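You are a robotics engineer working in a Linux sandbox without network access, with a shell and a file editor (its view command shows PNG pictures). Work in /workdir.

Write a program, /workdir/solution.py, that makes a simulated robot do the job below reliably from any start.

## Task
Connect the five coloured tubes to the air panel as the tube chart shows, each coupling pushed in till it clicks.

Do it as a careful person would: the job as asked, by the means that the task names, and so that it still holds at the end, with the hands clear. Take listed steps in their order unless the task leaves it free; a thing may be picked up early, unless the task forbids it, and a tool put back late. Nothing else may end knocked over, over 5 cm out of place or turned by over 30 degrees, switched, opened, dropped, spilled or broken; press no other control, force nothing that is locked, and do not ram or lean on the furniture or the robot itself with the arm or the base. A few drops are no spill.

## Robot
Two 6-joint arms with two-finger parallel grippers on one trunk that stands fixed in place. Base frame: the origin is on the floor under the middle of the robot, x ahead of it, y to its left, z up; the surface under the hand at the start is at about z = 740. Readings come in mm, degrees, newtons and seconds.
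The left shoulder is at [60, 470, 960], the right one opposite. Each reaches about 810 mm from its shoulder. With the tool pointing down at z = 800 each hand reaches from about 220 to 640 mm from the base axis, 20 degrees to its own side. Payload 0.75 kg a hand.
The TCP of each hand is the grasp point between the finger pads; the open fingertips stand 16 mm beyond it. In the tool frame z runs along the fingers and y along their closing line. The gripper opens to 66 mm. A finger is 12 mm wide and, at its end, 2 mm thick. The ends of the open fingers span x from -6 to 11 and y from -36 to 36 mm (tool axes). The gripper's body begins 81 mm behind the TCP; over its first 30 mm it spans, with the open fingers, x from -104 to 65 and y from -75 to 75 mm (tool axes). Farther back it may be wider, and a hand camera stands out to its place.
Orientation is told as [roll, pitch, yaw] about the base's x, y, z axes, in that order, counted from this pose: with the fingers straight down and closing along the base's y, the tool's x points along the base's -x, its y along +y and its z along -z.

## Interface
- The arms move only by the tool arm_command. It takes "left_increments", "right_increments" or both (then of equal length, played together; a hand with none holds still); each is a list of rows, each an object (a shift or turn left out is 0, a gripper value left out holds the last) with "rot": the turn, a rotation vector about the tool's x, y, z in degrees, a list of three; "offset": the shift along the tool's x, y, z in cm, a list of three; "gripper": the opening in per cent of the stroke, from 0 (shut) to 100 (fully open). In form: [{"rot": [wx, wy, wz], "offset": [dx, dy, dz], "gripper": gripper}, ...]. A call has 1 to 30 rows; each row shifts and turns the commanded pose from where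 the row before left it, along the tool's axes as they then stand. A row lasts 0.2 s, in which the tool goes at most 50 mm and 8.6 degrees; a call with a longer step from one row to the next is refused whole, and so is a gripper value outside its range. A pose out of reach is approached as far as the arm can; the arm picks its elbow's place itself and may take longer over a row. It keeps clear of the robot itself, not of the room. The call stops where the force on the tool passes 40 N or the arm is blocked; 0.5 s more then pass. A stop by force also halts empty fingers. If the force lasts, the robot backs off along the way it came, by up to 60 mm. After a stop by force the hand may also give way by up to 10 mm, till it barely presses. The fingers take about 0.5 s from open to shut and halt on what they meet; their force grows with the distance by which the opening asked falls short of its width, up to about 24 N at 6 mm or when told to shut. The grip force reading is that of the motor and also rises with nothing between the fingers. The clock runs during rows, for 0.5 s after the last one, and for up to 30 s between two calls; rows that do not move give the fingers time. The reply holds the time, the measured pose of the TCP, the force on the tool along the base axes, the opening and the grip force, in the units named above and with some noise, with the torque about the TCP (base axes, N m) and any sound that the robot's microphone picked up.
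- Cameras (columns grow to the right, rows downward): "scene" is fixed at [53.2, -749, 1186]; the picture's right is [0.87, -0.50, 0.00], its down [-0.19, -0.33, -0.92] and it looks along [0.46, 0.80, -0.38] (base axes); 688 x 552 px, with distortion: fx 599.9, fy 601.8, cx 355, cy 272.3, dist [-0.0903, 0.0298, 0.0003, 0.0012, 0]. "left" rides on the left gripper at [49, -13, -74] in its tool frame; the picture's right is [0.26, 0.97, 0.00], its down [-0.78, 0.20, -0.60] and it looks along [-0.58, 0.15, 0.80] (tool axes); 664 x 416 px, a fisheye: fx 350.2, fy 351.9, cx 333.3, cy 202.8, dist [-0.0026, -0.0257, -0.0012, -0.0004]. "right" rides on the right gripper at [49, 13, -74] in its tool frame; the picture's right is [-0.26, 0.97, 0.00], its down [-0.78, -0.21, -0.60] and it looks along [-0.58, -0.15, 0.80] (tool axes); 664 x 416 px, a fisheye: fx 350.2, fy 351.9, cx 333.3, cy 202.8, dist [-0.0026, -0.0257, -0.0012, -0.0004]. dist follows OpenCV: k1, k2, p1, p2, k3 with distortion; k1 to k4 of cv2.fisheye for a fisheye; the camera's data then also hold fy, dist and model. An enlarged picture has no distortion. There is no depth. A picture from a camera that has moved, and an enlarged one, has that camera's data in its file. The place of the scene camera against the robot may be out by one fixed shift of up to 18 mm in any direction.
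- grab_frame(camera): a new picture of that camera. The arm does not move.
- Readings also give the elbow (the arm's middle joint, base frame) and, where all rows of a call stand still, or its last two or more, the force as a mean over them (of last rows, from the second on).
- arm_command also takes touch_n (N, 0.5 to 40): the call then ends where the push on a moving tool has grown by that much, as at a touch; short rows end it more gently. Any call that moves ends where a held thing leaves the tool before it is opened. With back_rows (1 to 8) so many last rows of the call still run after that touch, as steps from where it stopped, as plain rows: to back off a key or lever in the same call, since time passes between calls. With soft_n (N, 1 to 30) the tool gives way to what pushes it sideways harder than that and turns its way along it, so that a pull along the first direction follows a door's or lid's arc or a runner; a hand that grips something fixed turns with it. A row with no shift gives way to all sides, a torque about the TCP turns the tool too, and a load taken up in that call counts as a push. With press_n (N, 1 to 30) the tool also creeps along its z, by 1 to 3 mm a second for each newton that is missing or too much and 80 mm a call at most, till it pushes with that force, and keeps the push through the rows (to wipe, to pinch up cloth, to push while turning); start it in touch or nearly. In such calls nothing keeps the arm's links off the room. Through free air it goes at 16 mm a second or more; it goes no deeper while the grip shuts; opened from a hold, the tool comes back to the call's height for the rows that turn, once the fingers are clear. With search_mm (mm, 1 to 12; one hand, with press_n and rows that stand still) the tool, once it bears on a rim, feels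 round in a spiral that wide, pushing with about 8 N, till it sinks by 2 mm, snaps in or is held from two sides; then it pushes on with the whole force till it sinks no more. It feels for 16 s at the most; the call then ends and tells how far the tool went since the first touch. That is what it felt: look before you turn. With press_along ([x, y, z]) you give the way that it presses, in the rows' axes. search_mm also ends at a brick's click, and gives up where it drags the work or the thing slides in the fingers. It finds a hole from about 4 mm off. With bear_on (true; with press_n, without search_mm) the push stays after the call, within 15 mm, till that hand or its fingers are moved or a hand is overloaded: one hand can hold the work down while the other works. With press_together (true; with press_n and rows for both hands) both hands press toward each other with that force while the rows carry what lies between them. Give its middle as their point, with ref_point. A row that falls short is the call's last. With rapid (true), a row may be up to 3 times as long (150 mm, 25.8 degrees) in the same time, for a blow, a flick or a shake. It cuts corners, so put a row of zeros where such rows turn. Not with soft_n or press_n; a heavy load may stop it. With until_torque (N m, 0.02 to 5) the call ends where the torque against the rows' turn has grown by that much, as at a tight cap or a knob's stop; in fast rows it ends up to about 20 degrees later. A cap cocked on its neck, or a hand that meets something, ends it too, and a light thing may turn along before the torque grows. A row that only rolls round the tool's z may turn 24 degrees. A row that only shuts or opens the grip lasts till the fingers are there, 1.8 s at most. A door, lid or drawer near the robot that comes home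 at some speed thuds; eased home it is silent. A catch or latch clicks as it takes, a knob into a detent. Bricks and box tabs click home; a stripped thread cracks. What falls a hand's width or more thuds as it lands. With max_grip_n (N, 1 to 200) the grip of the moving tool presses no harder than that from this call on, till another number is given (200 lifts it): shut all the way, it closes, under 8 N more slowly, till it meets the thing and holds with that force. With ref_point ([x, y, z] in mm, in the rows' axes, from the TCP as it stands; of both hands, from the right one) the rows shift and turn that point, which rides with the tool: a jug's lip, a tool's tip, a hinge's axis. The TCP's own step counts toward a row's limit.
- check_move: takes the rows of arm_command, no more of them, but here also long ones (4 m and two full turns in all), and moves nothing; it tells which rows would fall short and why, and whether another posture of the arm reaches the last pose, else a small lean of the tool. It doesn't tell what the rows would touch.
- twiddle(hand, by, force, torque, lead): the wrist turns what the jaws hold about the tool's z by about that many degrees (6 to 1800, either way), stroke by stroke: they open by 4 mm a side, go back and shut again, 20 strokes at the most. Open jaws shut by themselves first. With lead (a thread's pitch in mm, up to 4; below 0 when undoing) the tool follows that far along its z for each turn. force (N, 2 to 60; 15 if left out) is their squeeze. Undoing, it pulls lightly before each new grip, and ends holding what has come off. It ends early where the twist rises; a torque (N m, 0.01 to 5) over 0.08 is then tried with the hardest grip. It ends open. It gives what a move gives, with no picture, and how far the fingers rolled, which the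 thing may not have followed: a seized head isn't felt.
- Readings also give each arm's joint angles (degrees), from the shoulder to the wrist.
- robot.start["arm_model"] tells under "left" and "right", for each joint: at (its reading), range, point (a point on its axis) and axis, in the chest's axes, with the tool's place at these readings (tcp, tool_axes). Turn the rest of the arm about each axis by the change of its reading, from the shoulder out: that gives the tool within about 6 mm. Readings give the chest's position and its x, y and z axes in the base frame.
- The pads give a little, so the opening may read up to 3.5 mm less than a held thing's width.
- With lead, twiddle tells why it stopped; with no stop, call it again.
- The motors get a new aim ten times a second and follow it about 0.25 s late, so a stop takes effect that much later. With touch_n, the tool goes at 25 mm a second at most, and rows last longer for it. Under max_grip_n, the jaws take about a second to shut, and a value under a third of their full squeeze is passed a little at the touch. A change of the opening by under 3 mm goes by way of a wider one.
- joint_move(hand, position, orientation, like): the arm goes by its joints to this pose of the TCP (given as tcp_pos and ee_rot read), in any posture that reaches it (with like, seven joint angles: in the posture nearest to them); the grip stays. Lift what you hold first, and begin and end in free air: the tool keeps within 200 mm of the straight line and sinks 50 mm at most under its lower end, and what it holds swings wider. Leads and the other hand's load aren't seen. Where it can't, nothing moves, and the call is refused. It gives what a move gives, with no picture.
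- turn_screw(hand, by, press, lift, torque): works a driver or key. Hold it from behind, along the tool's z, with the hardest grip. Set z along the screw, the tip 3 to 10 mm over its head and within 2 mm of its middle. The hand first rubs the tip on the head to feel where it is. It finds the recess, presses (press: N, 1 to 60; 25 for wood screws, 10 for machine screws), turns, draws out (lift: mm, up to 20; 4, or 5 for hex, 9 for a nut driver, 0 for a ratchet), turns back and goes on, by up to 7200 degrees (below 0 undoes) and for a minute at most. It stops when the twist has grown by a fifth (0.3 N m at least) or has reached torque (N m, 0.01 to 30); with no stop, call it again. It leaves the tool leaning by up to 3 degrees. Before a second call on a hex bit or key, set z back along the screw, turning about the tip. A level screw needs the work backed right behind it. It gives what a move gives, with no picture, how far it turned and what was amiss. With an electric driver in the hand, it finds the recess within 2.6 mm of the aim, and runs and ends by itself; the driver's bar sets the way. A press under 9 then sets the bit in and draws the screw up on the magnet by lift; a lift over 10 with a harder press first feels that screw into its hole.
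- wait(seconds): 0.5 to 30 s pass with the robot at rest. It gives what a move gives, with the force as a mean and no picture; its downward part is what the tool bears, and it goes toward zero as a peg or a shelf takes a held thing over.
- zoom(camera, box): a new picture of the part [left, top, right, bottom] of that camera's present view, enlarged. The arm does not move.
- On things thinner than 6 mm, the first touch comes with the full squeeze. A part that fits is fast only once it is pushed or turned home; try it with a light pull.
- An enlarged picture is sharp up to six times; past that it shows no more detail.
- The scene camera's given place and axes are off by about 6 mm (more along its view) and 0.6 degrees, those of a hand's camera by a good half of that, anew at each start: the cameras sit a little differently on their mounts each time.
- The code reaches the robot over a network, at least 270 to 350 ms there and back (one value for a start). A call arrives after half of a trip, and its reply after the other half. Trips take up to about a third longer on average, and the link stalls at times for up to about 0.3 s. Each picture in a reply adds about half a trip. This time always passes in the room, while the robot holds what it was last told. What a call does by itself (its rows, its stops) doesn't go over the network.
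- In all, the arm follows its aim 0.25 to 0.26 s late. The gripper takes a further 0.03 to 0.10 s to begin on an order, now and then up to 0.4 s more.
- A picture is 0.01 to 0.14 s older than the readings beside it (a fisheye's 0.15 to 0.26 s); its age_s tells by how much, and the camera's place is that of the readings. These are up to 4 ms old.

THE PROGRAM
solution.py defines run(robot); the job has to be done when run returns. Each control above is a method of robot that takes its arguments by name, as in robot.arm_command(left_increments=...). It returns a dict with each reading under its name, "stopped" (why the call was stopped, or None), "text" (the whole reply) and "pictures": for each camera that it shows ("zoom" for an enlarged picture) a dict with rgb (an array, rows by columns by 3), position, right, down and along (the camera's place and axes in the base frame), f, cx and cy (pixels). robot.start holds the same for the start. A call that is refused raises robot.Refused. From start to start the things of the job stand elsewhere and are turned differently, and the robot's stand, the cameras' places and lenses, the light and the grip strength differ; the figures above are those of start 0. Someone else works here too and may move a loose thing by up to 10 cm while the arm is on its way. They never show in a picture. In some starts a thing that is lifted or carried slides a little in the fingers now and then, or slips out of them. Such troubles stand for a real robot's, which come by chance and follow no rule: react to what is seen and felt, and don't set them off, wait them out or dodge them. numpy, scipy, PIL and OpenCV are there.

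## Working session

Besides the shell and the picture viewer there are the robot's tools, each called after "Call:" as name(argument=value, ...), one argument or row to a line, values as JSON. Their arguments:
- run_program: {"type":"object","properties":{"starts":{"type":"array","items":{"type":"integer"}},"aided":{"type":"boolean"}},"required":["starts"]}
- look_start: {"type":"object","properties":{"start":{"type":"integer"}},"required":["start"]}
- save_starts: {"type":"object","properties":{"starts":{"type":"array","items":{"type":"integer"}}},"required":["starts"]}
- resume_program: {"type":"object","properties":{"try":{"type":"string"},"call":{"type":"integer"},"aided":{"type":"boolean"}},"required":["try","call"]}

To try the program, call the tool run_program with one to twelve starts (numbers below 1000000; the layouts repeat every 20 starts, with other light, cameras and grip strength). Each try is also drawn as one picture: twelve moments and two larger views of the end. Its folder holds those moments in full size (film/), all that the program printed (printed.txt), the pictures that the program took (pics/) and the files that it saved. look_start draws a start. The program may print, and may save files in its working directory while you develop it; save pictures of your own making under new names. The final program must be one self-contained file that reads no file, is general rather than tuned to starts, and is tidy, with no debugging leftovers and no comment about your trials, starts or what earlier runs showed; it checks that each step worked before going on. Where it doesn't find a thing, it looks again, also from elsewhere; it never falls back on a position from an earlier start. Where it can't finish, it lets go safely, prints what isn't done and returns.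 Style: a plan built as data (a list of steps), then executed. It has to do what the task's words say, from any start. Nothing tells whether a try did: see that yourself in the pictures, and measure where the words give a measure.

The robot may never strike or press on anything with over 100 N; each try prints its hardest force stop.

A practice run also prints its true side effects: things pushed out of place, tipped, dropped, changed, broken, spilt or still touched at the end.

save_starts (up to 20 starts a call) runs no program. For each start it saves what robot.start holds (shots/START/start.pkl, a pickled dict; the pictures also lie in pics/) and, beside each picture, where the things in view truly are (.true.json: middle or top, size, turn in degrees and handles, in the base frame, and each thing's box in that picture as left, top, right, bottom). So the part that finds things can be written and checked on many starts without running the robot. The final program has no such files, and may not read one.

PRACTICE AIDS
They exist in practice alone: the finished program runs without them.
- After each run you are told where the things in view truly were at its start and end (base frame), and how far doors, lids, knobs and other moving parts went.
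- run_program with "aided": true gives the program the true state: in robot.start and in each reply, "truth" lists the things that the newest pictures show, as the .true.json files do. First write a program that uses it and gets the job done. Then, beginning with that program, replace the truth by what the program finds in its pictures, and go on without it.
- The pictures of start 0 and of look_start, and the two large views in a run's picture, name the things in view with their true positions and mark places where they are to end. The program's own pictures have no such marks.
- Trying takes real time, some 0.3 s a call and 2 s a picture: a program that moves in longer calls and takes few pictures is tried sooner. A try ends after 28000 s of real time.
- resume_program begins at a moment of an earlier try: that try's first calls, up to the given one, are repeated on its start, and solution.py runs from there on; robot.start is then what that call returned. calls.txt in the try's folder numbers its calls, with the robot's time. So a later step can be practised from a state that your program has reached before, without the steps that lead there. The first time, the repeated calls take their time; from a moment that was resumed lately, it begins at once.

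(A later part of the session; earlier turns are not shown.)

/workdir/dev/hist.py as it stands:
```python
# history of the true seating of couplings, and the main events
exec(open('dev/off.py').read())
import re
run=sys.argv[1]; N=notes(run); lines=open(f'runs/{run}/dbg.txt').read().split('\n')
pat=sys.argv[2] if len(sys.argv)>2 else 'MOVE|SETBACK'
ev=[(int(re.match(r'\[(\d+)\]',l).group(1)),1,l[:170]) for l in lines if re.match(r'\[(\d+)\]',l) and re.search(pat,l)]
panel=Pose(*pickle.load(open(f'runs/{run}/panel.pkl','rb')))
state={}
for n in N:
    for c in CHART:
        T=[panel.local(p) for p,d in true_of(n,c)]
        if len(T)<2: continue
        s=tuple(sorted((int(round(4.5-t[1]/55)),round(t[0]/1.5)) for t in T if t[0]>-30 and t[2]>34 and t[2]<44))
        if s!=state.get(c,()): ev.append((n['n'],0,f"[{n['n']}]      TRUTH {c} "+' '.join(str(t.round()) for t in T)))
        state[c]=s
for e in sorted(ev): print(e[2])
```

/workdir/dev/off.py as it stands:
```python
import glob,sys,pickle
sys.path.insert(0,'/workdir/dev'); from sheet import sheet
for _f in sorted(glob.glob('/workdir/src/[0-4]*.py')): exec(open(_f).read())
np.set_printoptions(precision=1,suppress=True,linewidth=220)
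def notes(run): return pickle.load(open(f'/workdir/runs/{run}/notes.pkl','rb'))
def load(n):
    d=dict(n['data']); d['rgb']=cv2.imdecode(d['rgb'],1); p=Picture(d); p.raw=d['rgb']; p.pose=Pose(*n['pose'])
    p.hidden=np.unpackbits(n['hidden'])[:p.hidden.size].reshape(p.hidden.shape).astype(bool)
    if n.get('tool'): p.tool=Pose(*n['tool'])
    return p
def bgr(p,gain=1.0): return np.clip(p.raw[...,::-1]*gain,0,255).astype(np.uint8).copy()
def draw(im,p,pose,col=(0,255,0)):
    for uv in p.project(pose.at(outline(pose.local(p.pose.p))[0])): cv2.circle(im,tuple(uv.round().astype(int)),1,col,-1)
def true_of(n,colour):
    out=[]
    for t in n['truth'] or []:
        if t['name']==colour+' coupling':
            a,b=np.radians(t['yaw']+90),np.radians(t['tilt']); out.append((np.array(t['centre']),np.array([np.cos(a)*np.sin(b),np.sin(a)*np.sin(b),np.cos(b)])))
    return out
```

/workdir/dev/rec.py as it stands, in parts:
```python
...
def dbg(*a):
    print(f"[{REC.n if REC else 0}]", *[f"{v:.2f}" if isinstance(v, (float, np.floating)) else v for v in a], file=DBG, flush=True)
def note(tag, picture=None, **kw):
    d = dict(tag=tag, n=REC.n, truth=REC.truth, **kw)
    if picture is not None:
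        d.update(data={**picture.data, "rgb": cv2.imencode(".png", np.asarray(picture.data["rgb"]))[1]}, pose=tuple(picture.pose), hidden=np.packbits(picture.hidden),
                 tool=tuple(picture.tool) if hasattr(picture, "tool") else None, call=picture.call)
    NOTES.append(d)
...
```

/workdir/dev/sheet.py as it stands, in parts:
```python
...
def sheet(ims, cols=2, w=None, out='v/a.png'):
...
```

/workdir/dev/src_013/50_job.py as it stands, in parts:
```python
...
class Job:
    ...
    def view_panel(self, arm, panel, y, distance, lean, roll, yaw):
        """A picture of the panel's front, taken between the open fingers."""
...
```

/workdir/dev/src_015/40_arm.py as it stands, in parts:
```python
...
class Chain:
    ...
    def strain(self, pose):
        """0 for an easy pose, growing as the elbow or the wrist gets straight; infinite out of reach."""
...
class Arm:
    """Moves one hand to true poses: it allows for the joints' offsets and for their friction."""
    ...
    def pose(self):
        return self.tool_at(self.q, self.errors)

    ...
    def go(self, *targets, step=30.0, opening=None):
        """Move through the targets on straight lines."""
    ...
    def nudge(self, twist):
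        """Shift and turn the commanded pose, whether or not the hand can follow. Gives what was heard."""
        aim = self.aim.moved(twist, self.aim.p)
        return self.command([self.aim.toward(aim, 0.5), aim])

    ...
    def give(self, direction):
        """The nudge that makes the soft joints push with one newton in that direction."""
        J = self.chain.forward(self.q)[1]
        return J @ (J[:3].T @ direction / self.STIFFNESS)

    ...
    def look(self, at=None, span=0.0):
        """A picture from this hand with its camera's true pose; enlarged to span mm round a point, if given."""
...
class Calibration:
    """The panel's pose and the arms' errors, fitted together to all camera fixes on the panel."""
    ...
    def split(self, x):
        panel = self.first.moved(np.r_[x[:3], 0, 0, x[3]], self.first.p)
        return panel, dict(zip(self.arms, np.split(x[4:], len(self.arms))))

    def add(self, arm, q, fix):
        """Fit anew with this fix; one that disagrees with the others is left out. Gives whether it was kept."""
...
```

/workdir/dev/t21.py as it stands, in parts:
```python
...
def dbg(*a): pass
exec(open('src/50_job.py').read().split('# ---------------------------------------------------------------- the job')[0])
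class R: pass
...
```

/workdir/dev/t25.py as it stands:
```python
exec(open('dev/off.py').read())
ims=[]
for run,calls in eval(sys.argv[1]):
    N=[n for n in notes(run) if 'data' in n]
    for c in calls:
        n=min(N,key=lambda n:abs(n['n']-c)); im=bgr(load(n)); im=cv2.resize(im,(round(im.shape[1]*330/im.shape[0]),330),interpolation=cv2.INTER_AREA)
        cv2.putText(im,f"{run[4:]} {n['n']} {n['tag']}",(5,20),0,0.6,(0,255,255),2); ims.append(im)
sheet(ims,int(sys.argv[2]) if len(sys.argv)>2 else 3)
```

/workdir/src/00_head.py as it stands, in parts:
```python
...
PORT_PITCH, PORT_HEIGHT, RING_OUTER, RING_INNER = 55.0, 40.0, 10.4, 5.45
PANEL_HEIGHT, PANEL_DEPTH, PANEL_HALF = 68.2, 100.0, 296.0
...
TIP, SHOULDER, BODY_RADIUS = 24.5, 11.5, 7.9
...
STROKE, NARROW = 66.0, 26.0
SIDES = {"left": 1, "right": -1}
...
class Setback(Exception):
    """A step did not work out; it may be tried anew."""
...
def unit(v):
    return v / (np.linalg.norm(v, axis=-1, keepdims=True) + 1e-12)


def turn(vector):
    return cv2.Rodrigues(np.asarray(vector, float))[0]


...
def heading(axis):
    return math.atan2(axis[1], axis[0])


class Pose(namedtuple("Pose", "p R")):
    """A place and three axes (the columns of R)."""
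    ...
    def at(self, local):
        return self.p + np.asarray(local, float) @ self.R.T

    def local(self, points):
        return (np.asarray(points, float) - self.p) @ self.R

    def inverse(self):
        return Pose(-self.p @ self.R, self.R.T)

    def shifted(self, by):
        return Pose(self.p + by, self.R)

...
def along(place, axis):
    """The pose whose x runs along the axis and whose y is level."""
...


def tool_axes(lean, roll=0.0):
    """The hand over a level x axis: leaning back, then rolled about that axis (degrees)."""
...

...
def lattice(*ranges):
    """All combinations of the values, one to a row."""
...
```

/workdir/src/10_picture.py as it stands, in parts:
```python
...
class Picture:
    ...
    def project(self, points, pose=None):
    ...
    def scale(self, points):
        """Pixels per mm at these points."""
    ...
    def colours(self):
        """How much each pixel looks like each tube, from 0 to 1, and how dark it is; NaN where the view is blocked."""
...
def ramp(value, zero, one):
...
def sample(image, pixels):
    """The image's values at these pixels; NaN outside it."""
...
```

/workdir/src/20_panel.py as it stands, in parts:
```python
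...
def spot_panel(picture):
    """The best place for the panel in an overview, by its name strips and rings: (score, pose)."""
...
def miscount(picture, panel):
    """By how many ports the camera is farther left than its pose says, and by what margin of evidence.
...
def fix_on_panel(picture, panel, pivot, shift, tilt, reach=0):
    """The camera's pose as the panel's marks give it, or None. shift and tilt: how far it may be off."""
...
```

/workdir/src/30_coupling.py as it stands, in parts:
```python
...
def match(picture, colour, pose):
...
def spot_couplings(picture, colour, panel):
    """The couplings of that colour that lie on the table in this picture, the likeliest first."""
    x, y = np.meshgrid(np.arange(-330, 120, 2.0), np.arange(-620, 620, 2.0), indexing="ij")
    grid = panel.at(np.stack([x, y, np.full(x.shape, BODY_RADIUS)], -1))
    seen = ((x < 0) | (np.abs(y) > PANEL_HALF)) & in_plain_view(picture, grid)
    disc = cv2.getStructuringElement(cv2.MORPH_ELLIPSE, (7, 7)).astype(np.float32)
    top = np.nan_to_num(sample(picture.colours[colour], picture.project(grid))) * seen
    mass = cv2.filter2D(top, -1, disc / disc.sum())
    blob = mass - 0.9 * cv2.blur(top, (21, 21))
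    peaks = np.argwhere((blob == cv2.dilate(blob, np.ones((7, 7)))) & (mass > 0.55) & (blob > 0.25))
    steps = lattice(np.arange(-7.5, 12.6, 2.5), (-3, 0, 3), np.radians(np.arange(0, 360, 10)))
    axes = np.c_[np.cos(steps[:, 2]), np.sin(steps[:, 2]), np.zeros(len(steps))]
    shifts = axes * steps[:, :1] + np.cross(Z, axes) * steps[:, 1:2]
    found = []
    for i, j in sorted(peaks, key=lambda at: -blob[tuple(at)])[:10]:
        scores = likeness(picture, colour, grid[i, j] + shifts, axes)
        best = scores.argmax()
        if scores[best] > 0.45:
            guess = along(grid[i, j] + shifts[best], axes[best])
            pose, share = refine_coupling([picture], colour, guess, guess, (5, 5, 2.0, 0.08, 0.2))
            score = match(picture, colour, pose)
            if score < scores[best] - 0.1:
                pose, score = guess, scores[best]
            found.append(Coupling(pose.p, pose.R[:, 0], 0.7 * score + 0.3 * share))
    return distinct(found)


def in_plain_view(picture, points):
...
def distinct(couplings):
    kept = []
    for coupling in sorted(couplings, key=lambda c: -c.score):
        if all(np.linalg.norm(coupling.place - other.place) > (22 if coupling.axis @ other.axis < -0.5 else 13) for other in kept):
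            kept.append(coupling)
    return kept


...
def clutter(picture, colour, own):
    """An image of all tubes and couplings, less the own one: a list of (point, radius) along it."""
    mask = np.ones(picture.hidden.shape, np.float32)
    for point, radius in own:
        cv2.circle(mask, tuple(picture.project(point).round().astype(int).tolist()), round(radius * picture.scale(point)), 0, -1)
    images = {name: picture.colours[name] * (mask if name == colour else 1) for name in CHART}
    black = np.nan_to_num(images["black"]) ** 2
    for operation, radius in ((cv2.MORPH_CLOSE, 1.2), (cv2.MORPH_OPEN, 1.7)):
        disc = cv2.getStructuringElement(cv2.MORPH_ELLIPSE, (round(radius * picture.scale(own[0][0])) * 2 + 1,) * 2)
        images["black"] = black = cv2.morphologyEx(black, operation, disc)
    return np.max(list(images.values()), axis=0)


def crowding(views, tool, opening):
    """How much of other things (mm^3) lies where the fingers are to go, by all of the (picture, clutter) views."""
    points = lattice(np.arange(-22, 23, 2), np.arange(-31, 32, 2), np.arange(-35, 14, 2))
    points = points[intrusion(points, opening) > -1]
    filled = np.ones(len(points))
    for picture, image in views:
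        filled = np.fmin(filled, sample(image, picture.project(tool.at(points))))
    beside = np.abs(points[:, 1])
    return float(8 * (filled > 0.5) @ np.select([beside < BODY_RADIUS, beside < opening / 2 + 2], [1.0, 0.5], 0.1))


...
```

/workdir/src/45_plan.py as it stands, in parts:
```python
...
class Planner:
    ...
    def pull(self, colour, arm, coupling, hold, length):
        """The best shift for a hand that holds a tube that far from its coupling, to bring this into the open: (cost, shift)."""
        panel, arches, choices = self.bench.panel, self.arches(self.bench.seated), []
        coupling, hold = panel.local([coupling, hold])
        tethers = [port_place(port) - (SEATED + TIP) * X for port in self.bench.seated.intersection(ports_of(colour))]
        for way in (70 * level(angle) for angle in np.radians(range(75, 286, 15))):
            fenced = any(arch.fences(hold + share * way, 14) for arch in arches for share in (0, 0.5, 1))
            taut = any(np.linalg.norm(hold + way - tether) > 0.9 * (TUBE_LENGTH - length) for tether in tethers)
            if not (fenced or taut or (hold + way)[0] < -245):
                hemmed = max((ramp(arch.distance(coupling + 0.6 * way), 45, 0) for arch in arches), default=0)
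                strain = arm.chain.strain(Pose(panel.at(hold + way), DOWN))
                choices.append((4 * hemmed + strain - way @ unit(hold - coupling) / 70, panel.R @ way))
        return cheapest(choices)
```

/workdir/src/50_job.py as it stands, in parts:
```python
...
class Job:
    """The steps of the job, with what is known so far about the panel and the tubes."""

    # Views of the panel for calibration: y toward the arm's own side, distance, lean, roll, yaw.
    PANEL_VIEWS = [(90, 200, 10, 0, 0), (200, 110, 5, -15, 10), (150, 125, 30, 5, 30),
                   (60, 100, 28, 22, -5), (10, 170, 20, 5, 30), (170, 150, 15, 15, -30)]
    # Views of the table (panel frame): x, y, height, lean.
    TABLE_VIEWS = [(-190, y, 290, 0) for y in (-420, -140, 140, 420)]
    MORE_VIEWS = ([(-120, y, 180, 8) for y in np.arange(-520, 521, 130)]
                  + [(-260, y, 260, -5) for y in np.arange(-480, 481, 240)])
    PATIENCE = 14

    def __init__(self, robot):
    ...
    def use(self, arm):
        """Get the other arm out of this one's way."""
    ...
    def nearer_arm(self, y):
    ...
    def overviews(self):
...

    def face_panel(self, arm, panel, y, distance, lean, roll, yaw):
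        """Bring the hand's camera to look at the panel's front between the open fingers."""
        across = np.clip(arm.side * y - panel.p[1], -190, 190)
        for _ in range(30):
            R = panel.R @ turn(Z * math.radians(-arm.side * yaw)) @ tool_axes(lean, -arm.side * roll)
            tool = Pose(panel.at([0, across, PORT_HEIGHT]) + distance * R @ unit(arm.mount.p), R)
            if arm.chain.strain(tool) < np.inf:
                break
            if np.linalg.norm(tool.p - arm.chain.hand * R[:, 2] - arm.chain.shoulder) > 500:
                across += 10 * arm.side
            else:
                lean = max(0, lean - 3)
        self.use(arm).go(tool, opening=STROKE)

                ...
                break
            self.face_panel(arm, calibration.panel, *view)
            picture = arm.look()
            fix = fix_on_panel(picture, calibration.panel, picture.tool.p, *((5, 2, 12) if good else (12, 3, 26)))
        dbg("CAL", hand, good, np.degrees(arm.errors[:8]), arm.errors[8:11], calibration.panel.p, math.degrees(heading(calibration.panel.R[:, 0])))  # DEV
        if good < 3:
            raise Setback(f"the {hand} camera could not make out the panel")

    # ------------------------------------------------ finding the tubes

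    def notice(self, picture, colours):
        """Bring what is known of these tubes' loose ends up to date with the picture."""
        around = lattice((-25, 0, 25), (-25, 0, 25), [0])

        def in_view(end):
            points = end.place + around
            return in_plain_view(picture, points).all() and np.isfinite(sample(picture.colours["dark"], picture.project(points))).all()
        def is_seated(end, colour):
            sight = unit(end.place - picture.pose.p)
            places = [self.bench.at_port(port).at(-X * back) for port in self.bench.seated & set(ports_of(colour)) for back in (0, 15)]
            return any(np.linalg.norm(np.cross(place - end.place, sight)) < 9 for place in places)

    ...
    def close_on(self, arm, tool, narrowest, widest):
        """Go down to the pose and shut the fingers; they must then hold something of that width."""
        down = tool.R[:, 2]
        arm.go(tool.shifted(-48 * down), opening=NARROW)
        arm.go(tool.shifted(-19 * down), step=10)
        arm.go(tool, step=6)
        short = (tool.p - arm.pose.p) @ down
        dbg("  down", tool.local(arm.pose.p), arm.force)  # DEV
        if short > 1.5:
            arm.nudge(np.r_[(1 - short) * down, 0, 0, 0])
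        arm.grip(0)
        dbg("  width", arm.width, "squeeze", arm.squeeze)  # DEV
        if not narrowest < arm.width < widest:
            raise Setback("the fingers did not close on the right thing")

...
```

```bash
cd /workdir; python3 - <<'E'
p='src/50_job.py'; s=open(p).read()
a=s.index('    def face_panel('); b=s.index('    # ------------------------------------------------ finding the tubes')
s=s[:a]+'''    def view_panel(self, arm, panel, across, above, distance, lean, roll=0, yaw=0):
        """A picture of the panel's front, aimed between the open fingers at a point above the ports."""
        for _ in range(30):
            R = panel.R @ turn(Z * math.radians(-arm.side * yaw)) @ tool_axes(lean, -arm.side * roll)
            tool = Pose(panel.at([0, across, PORT_HEIGHT + above]) + distance * R @ unit(arm.mount.p), R)
            if arm.chain.strain(tool) < np.inf:
                break
            if np.linalg.norm(tool.p - arm.chain.hand * R[:, 2] - arm.chain.shoulder) > 500:
                across += 10 * arm.side
            else:
                lean = max(0, lean - 3)
        self.use(arm).go(tool, opening=STROKE)
        return arm.look()

    def first_fix(self, arm, panel):
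        """An arm's first picture with a fix on the panel, from near its end, which tells which port is which."""
        for across, *view in self.END_VIEWS:
            picture = self.view_panel(arm, panel, arm.side * across, *view)
            note("cal", picture, panel=tuple(panel), width=arm.width)  # DEV
            start = picture.pose

            def fix_from(shift):
                picture.pose = start.shifted(shift)
                return fix_on_panel(picture, panel, picture.tool.p + shift, 12, 3, 22)

            fixes = map(fix_from, lattice((0, -25, 25), (0, -PORT_PITCH / 2, PORT_PITCH / 2), [0]) @ panel.R.T)
            fix = max(filter(None, fixes), key=lambda fix: fix.rings, default=None)
            dbg("first", arm.hand, fix and (fix.pivot - picture.tool.p, fix[3:]))  # DEV
            if fix and fix.rings > 50:
                picture.pose = fix.pose
                ports, margin = miscount(picture, panel)
                fix = fix_from(fix.pivot - picture.tool.p + ports * PORT_PITCH * panel.R[:, 1])
                dbg("INDEX", ports, margin, fix and (fix.pivot - picture.tool.p, fix[3:]))  # DEV
                if fix and margin > 1.4:
                    return picture, fix
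        return None, None

    def find_panel(self):
        for overview in self.overviews():
            score, panel = spot_panel(overview)
            dbg("panel", score, panel.p)  # DEV
            if score > 10:
                picture, fix = self.first_fix(self.nearer_arm(panel.p[1]), panel)
                if fix:
                    amiss = (picture.tool.p - fix.pivot) * [1, 1, 0]
                    self.calibration = Calibration(self.arms, panel.shifted(amiss - np.clip(amiss / 2, -8, 8)))
                    return
        raise Setback("the panel was not found")

    def calibrate(self, hand):
        """Learn how far that arm and its camera are from their readings."""
        arm, calibration, good = self.arms[list(SIDES).index(hand)], self.calibration, 0
        picture, fix = self.first_fix(arm, calibration.panel)
        views = self.PANEL_VIEWS + [(y + 40, 140, *angles) for y, _, *angles in self.PANEL_VIEWS]
        for y, *view in views if fix else ():
            if fix and fix.marks > 100:
                good += calibration.add(arm, picture.q, fix)
                dbg(hand, fix.pivot - picture.tool.p, fix[3:], good)  # DEV
            if good > len(self.PANEL_VIEWS):
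                break
            picture = self.view_panel(arm, calibration.panel, np.clip(arm.side * y - calibration.panel.p[1], -190, 190), 0, *view)
            fix = fix_on_panel(picture, calibration.panel, picture.tool.p, *((5, 2, 12) if good else (12, 3, 26)))
        dbg("CAL", hand, good, np.degrees(arm.errors[:8]), arm.errors[8:11], calibration.panel.p, math.degrees(heading(calibration.panel.R[:, 0])))  # DEV
        if good < 3:
            raise Setback(f"the {hand} camera could not make out the panel")

'''+s[b:]
s=s.replace('''    # Views of the panel for calibration: y toward the arm's own side, distance, lean, roll, yaw.
''','''    # Views of the panel's end on the arm's own side: how far along it, how high above the ports, distance, lean.
    END_VIEWS = [(200, 70, 170, 35), (250, 60, 200, 30), (140, 70, 190, 35)]
    # Views for calibration: y toward the arm's own side, distance, lean, roll, yaw.
''')
open(p,'w').write(s)
E
echo == 32; python3 dev/hist.py 017_start32 'MOVE|SETBACK|PLAN|TUG|crowd' | cut -c1-150 | sed -n '/PLAN bla.6/,$p' | head -50; echo == 29;  sed -n '/MOVE yellow.*port 3/,/port \[/p' runs/017_start29/dbg.txt | cut -c1-200 | head -40
```

```text
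== 32
[375] PLAN blaR6> blaR9 redR8> redR5
[379]   crowd 2745.60 of 2618 3305 cost 1.43
[379] SETBACK another tube is in the fingers' way
[384] MOVE black right [ -95.8 -483.9    6.7] -1 port 6 spot None mate -1
[384] PLAN blaR6> blaR9 redR8> redR5
[386] TUG 1.13 (array([-189.8, -482.3,   16.1]), array([-49.6, -49.4,   0. ]))
[402] MOVE black right [-146.7 -525.1    6.5] 3 port 6 spot None mate -1
[402] PLAN blaR6> blaR9 redR8> redR5
[406]   crowd 1719.20 of 1715 2412 cost 3.20
[406] SETBACK another tube is in the fingers' way
[411] MOVE black right [-146.8 -525.2    6.4] 3 port 6 spot None mate -1
[411] PLAN blaR6> blaR9 redR8> redR5
[413] TUG 1.09 (array([-220.7, -529.5,   16.1]), array([-18.2, -67.6,   0. ]))
[429] MOVE black right [-161.4 -578.6    7.5] 11 port 6 spot None mate -1
[429] PLAN blaR6> blaR9 redR8> redR5
[433]   crowd 2347.20 of 2280 3046 cost 1.46
[433] SETBACK another tube is in the fingers' way
[438] MOVE black right [-161.4 -578.7    7. ] 10 port 6 spot None mate -1
[438] PLAN blaR6> blaR9 redR8> redR5
[440] TUG 1.17 (array([-234. , -593.3,   16.1]), array([ -0.1, -70. ,   0. ]))
[446] SETBACK the right arm stopped: stopped in row 1 (right hand): the force on the tool passed its limit at 40 N (the readings are from after the st
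[454] MOVE black right [-161.3 -578.1    6.6] 12 port 6 spot None mate -1
[454] PLAN blaR6> blaR9 redR8> redR5
[458]   crowd 1567.20 of 1477 2172 cost 1.08
[458] SETBACK another tube is in the fingers' way
[463] MOVE black right [-149.9 -599.5    6.2] 38 port None spot -260.00 mate 1
[463] PLAN blaR@-260< blaR6> blaR9 redR8> redR5
[467]   crowd 183.20 of 106 246 cost 0.09
[485] MOVE black right [ -96.5 -226.     6. ] 0 port 6 spot None mate -1
[485] PLAN blaR6> blaR9 redR8> redR5
[489]   crowd 0.00 of 0 0 cost 0.18
[526]      TRUTH black [-15. -84.  39.] [ -49. -192.    7.]
[526] MOVE black right [ -43.9 -190.1    6.3] -19 port 9 spot None mate 0
[530]   crowd 90.40 of 0 600 cost 0.53
[566]      TRUTH black [-15. -84.  39.] [ -16. -249.   39.]
[566] MOVE red right [ -38.  -321.9    6.8] 12 port 8 spot None mate -1
[566] PLAN redR8> redR5
[570]   crowd 0.00 of 0 0 cost 0.47
[606]      TRUTH red [ -16. -194.   39.] [ -54. -309.    7.]
[606] MOVE red right [ -49.  -307.2    6.3] -22 port 5 spot None mate 0
[610]   crowd 0.00 of 0 0 cost 0.32
[648]      TRUTH black [-16. -84.  39.] [ -16. -249.   39.]
[648]      TRUTH red [ -16. -194.   39.] [-16. -30.  39.]
== 29
[218] MOVE yellow left [-52.1  72.    8.7] -24 port 3 spot None mate 0
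[220]     see yellow [-55.  74.  10.] 155d s0.59 e7
[220] SETBACK the coupling is not where it seemed to be
[223]     see yellow [-52.  72.   9.] -25d s0.98 e7; [-28. 201.   8.] -163d s0.54 e35
[223] MOVE yellow left [-51.9  72.3   8.6] -25 port 3 spot None mate 0
[226] SETBACK the coupling is not where it seemed to be
[229]     see yellow [-52.  72.   9.] -24d s0.98 e7; [-29. 201.   8.] -162d s0.50 e36
[229] MOVE yellow left [-51.8  72.4   8.6] -24 port 3 spot None mate 0
[231] TUG -0.50 (array([-114.1,  101.7,   18. ]), array([-60.8,  34.7,   0. ]))
[235]   down [ 0.3 -1.  -2.4] [-5.4  5.2  3.6]
[237]   width 4.80 squeeze 24.20
[245]     see yellow [-68.  40.   9.] -39d s0.85 e7; [-29. 200.   8.] -164d s0.51 e36
[245] MOVE yellow left [-68.5  39.8   8.6] -39 port 3 spot None mate 0
[248]     see yellow [-69.  41.  10.] -39d s0.95 e8
[250]   examined [-67.8  39.5   8.6] err [6.8 2.6 1.6] 0 pitch 0 head -39 share 0.80 score 0.94
[250]   crowd 16.00 of 8 39 cost 1.41
[253]   down [-1.6 -0.4 -0.8] [-7.9  9.1  5.2]
[254]   width 14.70 squeeze 24.00
[260]   held [ 3.1  0.6 11.5] moved [-2.   0.6  1.1] 1.32 err [6.5 3.8 1.4] 1 pitch 1 head 1 share 0.79
[260]   port [-0.4  0.3  0.7] (65, 49, 2) cost 0.86
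```

```bash
cd /workdir; python3 dev/t25.py "[('017_start32',[379,406,433,440]),('017_start29',[220,226])]" 3; sed -n '/^\[440\] TUG/,/^\[454\]/p' runs/017_start32/dbg.txt | cut -c1-260 | head
```

```text
[440] TUG 1.17 (array([-234. , -593.3,   16.1]), array([ -0.1, -70. ,   0. ]))
[444]   down [ 2.7  3.2 -2.6] [-5.5  0.4 27.4]
[446]    TEXT ['stopped in row 1 (right hand): the force on the tool passed its limit at 40 N (the readings are from after the stop); the commanded pose is now the measured one']
[446] SETBACK the right arm stopped: stopped in row 1 (right hand): the force on the tool passed its limit at 40 N (the readings are from after the stop); the commanded pose is now the measured one
[452]     see black [-161. -578.    7.] 12d s0.86 e5; [-149. -599.    6.] 38d s0.85 e5; [-179. -628.    8.] -142d s0.50 e37
[452]   room {1: 606.0, -1: 718.0}
[454]     see black [-150. -598.    8.] 36d s0.79 e5; [-163. -572.    8.] 20d s0.64 e9; [-201. -586.    8.] -163d s0.52 e36
```

View /workdir/v/a.png

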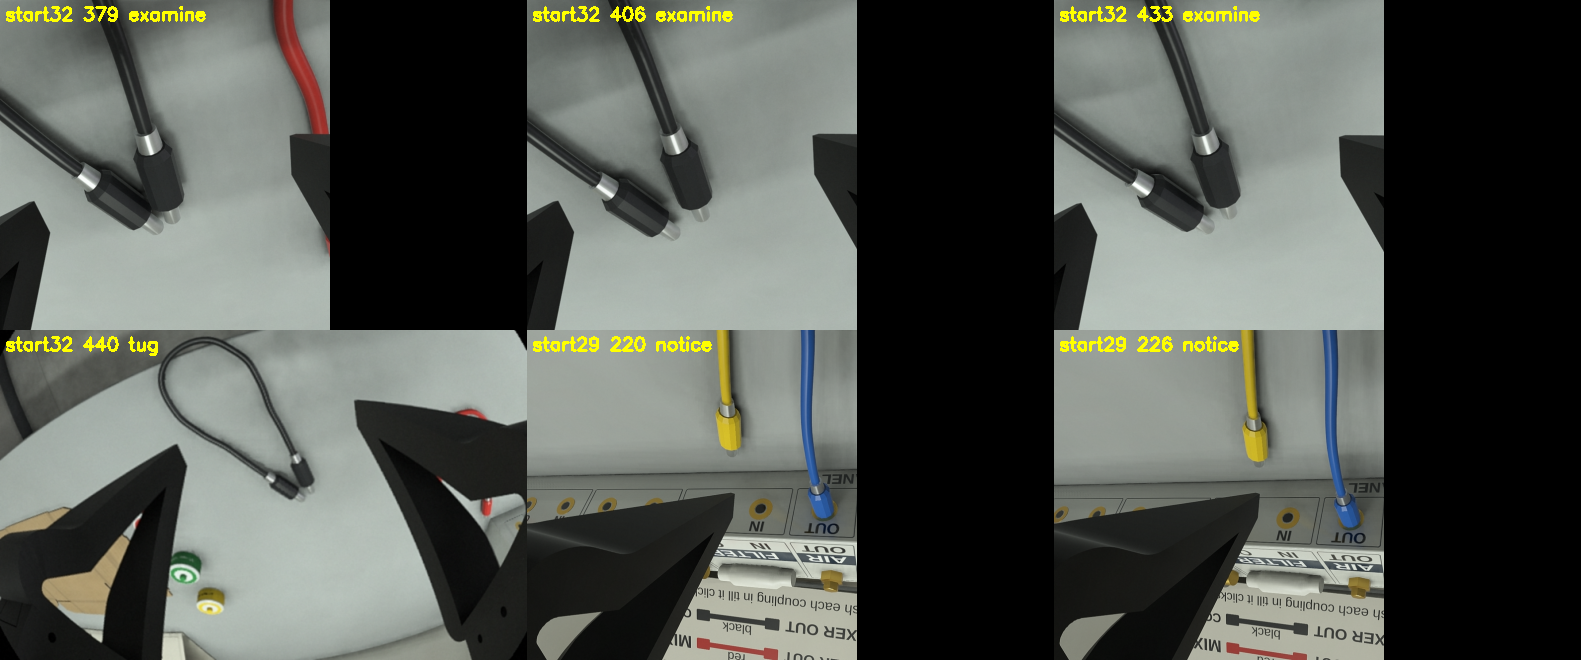

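```bash
cd /workdir; cat > dev/t28.py <<'E'
exec(open('dev/off.py').read())
def dbg(*a): pass
N=notes('017_start29'); ims=[]
for c in (220,226):
    n=[n for n in N if n['n']==c and n['tag']=='notice'][0]; p=load(n); panel=Pose(*n['panel'])
    T=[t for t in true_of(n,'yellow') if t[0][2]<760][0]; pose=along(T[0]+[6.8,2.6,1],T[1]*np.sign(T[1][0]))
    print(p.pose.p, p.scale(pose.p), 'match',match(p,'yellow',pose), unit(p.pose.p-pose.p), [ (panel.local(e.place),heading(e.axis),e.score) for e in spot_couplings(p,'yellow',panel)])
    im=bgr(p); draw(im,p,pose); ims+= [im, cv2.cvtColor((np.nan_to_num(p.colours['yellow'])*255).astype(np.uint8),cv2.COLOR_GRAY2BGR)]
    x, y = np.meshgrid(np.arange(-330, 120, 2.0), np.arange(-620, 620, 2.0), indexing="ij")
    grid = panel.at(np.stack([x, y, np.full(x.shape, BODY_RADIUS)], -1))
    seen = ((x < 0) | (np.abs(y) > PANEL_HALF)) & in_plain_view(p, grid)
    disc = cv2.getStructuringElement(cv2.MORPH_ELLIPSE, (7, 7)).astype(np.float32)
    top = np.nan_to_num(sample(p.colours['yellow'], p.project(grid))) * seen
    mass = cv2.filter2D(top, -1, disc / disc.sum()); blob = mass - 0.9 * cv2.blur(top, (21, 21))
    for i,j in np.argwhere((blob == cv2.dilate(blob, np.ones((7, 7)))) & (mass > 0.55) & (blob > 0.25)): print(' peak',pose.local(grid[i,j]),blob[i,j])
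sheet(ims,4,w=380)
E
python3 dev/t28.py
```

```text
[379.2  82.4 891.2] 2.4055284128931445 match 1.0 [-0.6  0.5  0.7] [(array([-55.3,  74.4,   9.9]), 2.705568177507283, 0.590942029978918), (array([-86. ,  91.9,   7.9]), 2.443460952792061, np.float32(0.48864263))]
 peak [-56.9   1.3  -0.1] 0.46618944
 peak [-39.    0.6  -0.1] 0.438395
 peak [12.  -0.5 -0.1] 0.7509056
[373.2  84.8 885.3] 2.418075922722875 match 1.0 [-0.6  0.5  0.6] [(array([-90.4,  86.5,   6.9]), 2.98482887370994, 0.38806471723191277)]
 peak [-65.8   1.7  -0.1] 0.46938673
 peak [-39.    0.6  -0.1] 0.43558306
 peak [14.6 -1.5 -0.1] 0.75259
```

View /workdir/v/a.png

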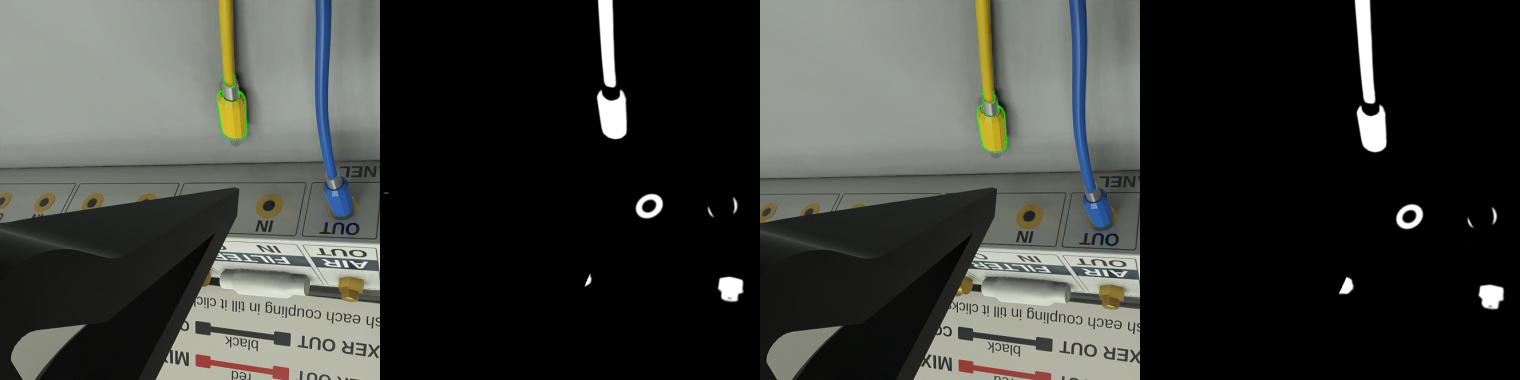

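```bash
cd /workdir; python3 - <<'E'
import glob,re,numpy as np
np.set_printoptions(precision=1,suppress=True,linewidth=200)
rows=[];W=[];C=[];H=[]
for f in sorted(glob.glob('runs/01[67]_*/dbg.txt')):
    if '31' in f or '34' in f: continue
    t=open(f).read()
    for m in re.finditer(r'down \[([^\]]*)\] \[([^\]]*)\]',t): rows.append([float(v) for v in (m[1]+' '+m[2]).split()])
    W+=[float(v) for v in re.findall(r'width ([\d.]+)',t)]
    C+=[float(v) for v in re.findall(r'crowd ([\d.]+)',t)]
    for m in re.finditer(r'held \[([^\]]*)\] moved \[([^\]]*)\] ([\d.]+).*share ([\d.]+)',t): H.append([float(v) for v in (m[1]+' '+m[2]).split()]+[float(m[3]),float(m[4])])
q=[0,2,10,50,90,98,100]
print(len(rows)); print(np.percentile(rows,q,axis=0)); print('width',np.percentile(W,q)); print('crowd',np.sort(C)[-25:]); print(np.percentile(H,q,axis=0))
E
grep -h TEXT runs/01[67]_*/dbg.txt | grep -v snap | cut -d' ' -f2- | cut -c1-120 | sort | uniq -c; grep -l thud runs/01[67]_*/dbg.txt; grep -c 'push False' runs/017_*/dbg.txt | tr '\n' ' '
```

```text
205
[[ -3.2  -3.6  -4.4 -13.3  -8.9   0.7]
 [ -2.   -2.7  -3.5 -10.9  -7.1   0.9]
 [ -1.4  -1.2  -2.6  -8.6  -5.3   1.5]
 [ -0.2   0.1  -1.   -4.2  -0.5   3.2]
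 [  1.    1.5   0.1  -2.1   4.2  10.3]
 [  2.4   3.5   0.7  -1.5   6.3  16.6]
 [  4.    4.2   1.1   1.2   9.1  27.4]]
width [ 4.5 14.4 14.4 14.5 14.7 14.7 14.8]
crowd [  53.6   54.4   60.    60.8   61.6   61.6   64.    64.    64.    66.4   68.    72.    72.8   77.6   90.4   92.   126.4  144.   179.2  183.2  216.  1567.2 1719.2 2347.2 2745.6]
[[-4.6 -1.2  8.5 -4.  -1.2 -3.6  0.1  0.5]
 [-2.4 -1.1 10.  -3.9 -1.1 -2.2  0.3  0.6]
 [-0.6 -0.7 11.2 -3.  -0.7 -1.   0.6  0.7]
 [ 1.   0.7 12.6 -1.2  0.7  0.5  1.8  0.8]
 [ 2.9  1.7 14.6  0.1  1.6  1.9  3.   0.9]
 [ 3.5  2.1 16.6  0.8  2.   3.2  4.   1. ]
 [ 4.   2.3 18.2  2.1  2.2  3.8  7.4  1. ]]
      1    TEXT ['heard: thud']
      1    TEXT ['stopped in row 1 (right hand): the force on the tool passed its limit at 40 N (the readings are from after the
      1    TEXT ['stopped in row 3 (left hand): the force on the tool passed its limit at 51 N (the readings are from after the 
runs/016_start26/dbg.txt
runs/017_start24/dbg.txt:0 runs/017_start27/dbg.txt:0 runs/017_start29/dbg.txt:0 runs/017_start30/dbg.txt:0 runs/017_start31/dbg.txt:108 runs/017_start32/dbg.txt:0 runs/017_start33/dbg.txt:0 runs/017_start34/dbg.txt:102 runs/017_start36/dbg.txt:0 runs/017_start37/dbg.txt:0 runs/017_start38/dbg.txt:0 runs/017_start39/dbg.txt:1 
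```

```bash
cd /workdir; grep -E 'see red|MOVE red' runs/016_start26/dbg.txt | cut -c1-200 | head -8; python3 dev/t25.py "[('016_start26',[185,190,228])]" 3
```

```text
[44]     see red [-159. -218.    8.] 9d s0.89 e8; [-175. -139.    8.] 9d s0.73 e8
[46]     see red [-172. -137.    9.] 10d s0.98 e9; [-157. -217.    7.] 9d s0.98 e9
[49]     see red [-173. -137.    9.] 9d s0.68 e8
[138]     see red [-158. -216.    9.] 9d s0.90 e7; [-173. -136.   10.] 9d s0.68 e8
[141]     see red [-158. -217.    7.] 10d s0.96 e8; [-173. -137.    8.] 9d s0.95 e8
[164]     see red [-158. -217.    8.] 9d s0.98 e8; [-173. -137.    9.] 10d s0.97 e8
[185]     see red [-159. -217.    7.] 9d s0.94 e7; [-174. -138.    9.] 10d s0.73 e7
[264]     see red [-121.  -22.    8.] -13d s0.97 e7; [-113.   97.    9.] 3d s0.94 e8
```

View /workdir/v/a.png

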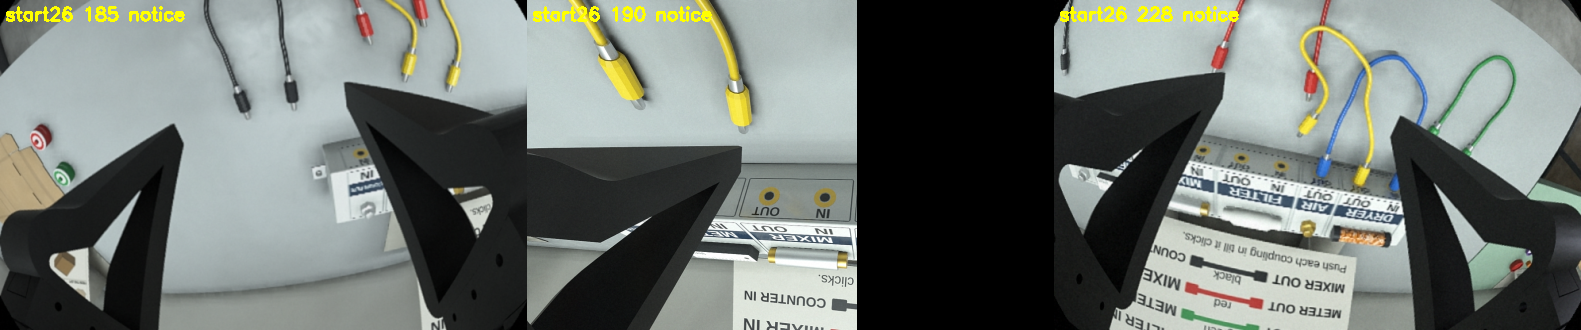

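```bash
cd /workdir; cat $(ls runs/01[67]_*/dbg.txt | grep -v 'start3[14]') | grep '  port \[' | sed -E 's/.*\] (None|\(([0-9]+), ([0-9]+).*\)) cost.*/\3/' | sort -n | head -12 | tr '\n' ' '; echo
python3 - <<'E'
p='/workdir/src/30_coupling.py'; s=open(p).read()
s=s.replace("np.arange(-7.5, 12.6, 2.5)","np.arange(-17.5, 15.1, 2.5)")
s=s.replace("(22 if coupling.axis @ other.axis < -0.5 else 13)","(42 if coupling.axis @ other.axis < -0.8 else 13)")
s=s.replace('''    """An image of all tubes and couplings, less the own one: a list of (point, radius) along it."""''','''    """An image of the tubes and couplings, less the own one: a list of (point, radius) along it.

    The rest of the own tube counts for little, as it does no harm to brush it aside."""''')
s=s.replace('''    return np.max(list(images.values()), axis=0)
''','''    clear = np.where(picture.hidden, np.nan, 0).astype(np.float32)
    return clear + np.max([(image > 0.5) * np.float32(0.15 if name == colour else 1) for name, image in images.items()], axis=0)
''')
s=s.replace("8 * (filled > 0.5) @ np.select","8 * filled @ np.select")
open(p,'w').write(s)
p='/workdir/src/50_job.py'; s=open(p).read()
s=s.replace("for back in (0, 15)]","for back in (0, 15, 30)]")
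s=s.replace('''        if short > 1.5:
            arm.nudge(np.r_[(1 - short) * down, 0, 0, 0])
''','''        push = -arm.force @ down
        if short > 1.5 or push > 9:
            arm.nudge(np.r_[min(0, 1 - short) * down, 0, 0, 0] - max(0, push - 7) * arm.give(down))
            dbg("  eased", tool.local(arm.pose.p), arm.force)  # DEV
''')
open(p,'w').write(s)
p='/workdir/src/45_plan.py'; s=open(p).read()
s=s.replace('''            if not (fenced or taut or (hold + way)[0] < -245):
''','''            x, y, _ = hold + way
            if not (fenced or taut) and x > -245 and 110 - self.bench.room[-1] < y < self.bench.room[1] - 110:
''')
s=s.replace("choices.append((4 * hemmed + strain - way @ unit(hold - coupling) / 70, panel.R @ way))","choices.append((4 * hemmed + strain + ramp(x, -190, -245) - way @ unit(hold - coupling) / 70, panel.R @ way))")
open(p,'w').write(s)
E
python3 - <<'E'
exec(open('/workdir/dev/off.py').read())
def dbg(*a): pass
class R: pass
r=R(); r.start=pickle.load(open('/workdir/shots/0/start.pkl','rb')); arm=Arm(r,'right')
for y in (-100,-300,-550):
    arm.q=arm.chain.inverse(Pose(np.array([440,y,755.]),tool_axes(20)),arm.q); print(arm.give(arm.pose.R[:,2])*10, arm.pose.R[:,2])
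E
```

```text
14 16 16 17 17 17 17 17 18 18 18 18 
[  3.4 -11.9 -10.9  -0.    0.   -0. ] [ 0.3  0.  -0.9]
[-1.8 -5.2 -5.8 -0.   0.  -0. ] [ 0.3  0.  -0.9]
[-2.6  2.4 -4.8  0.   0.   0. ] [ 0.3  0.  -0.9]
```

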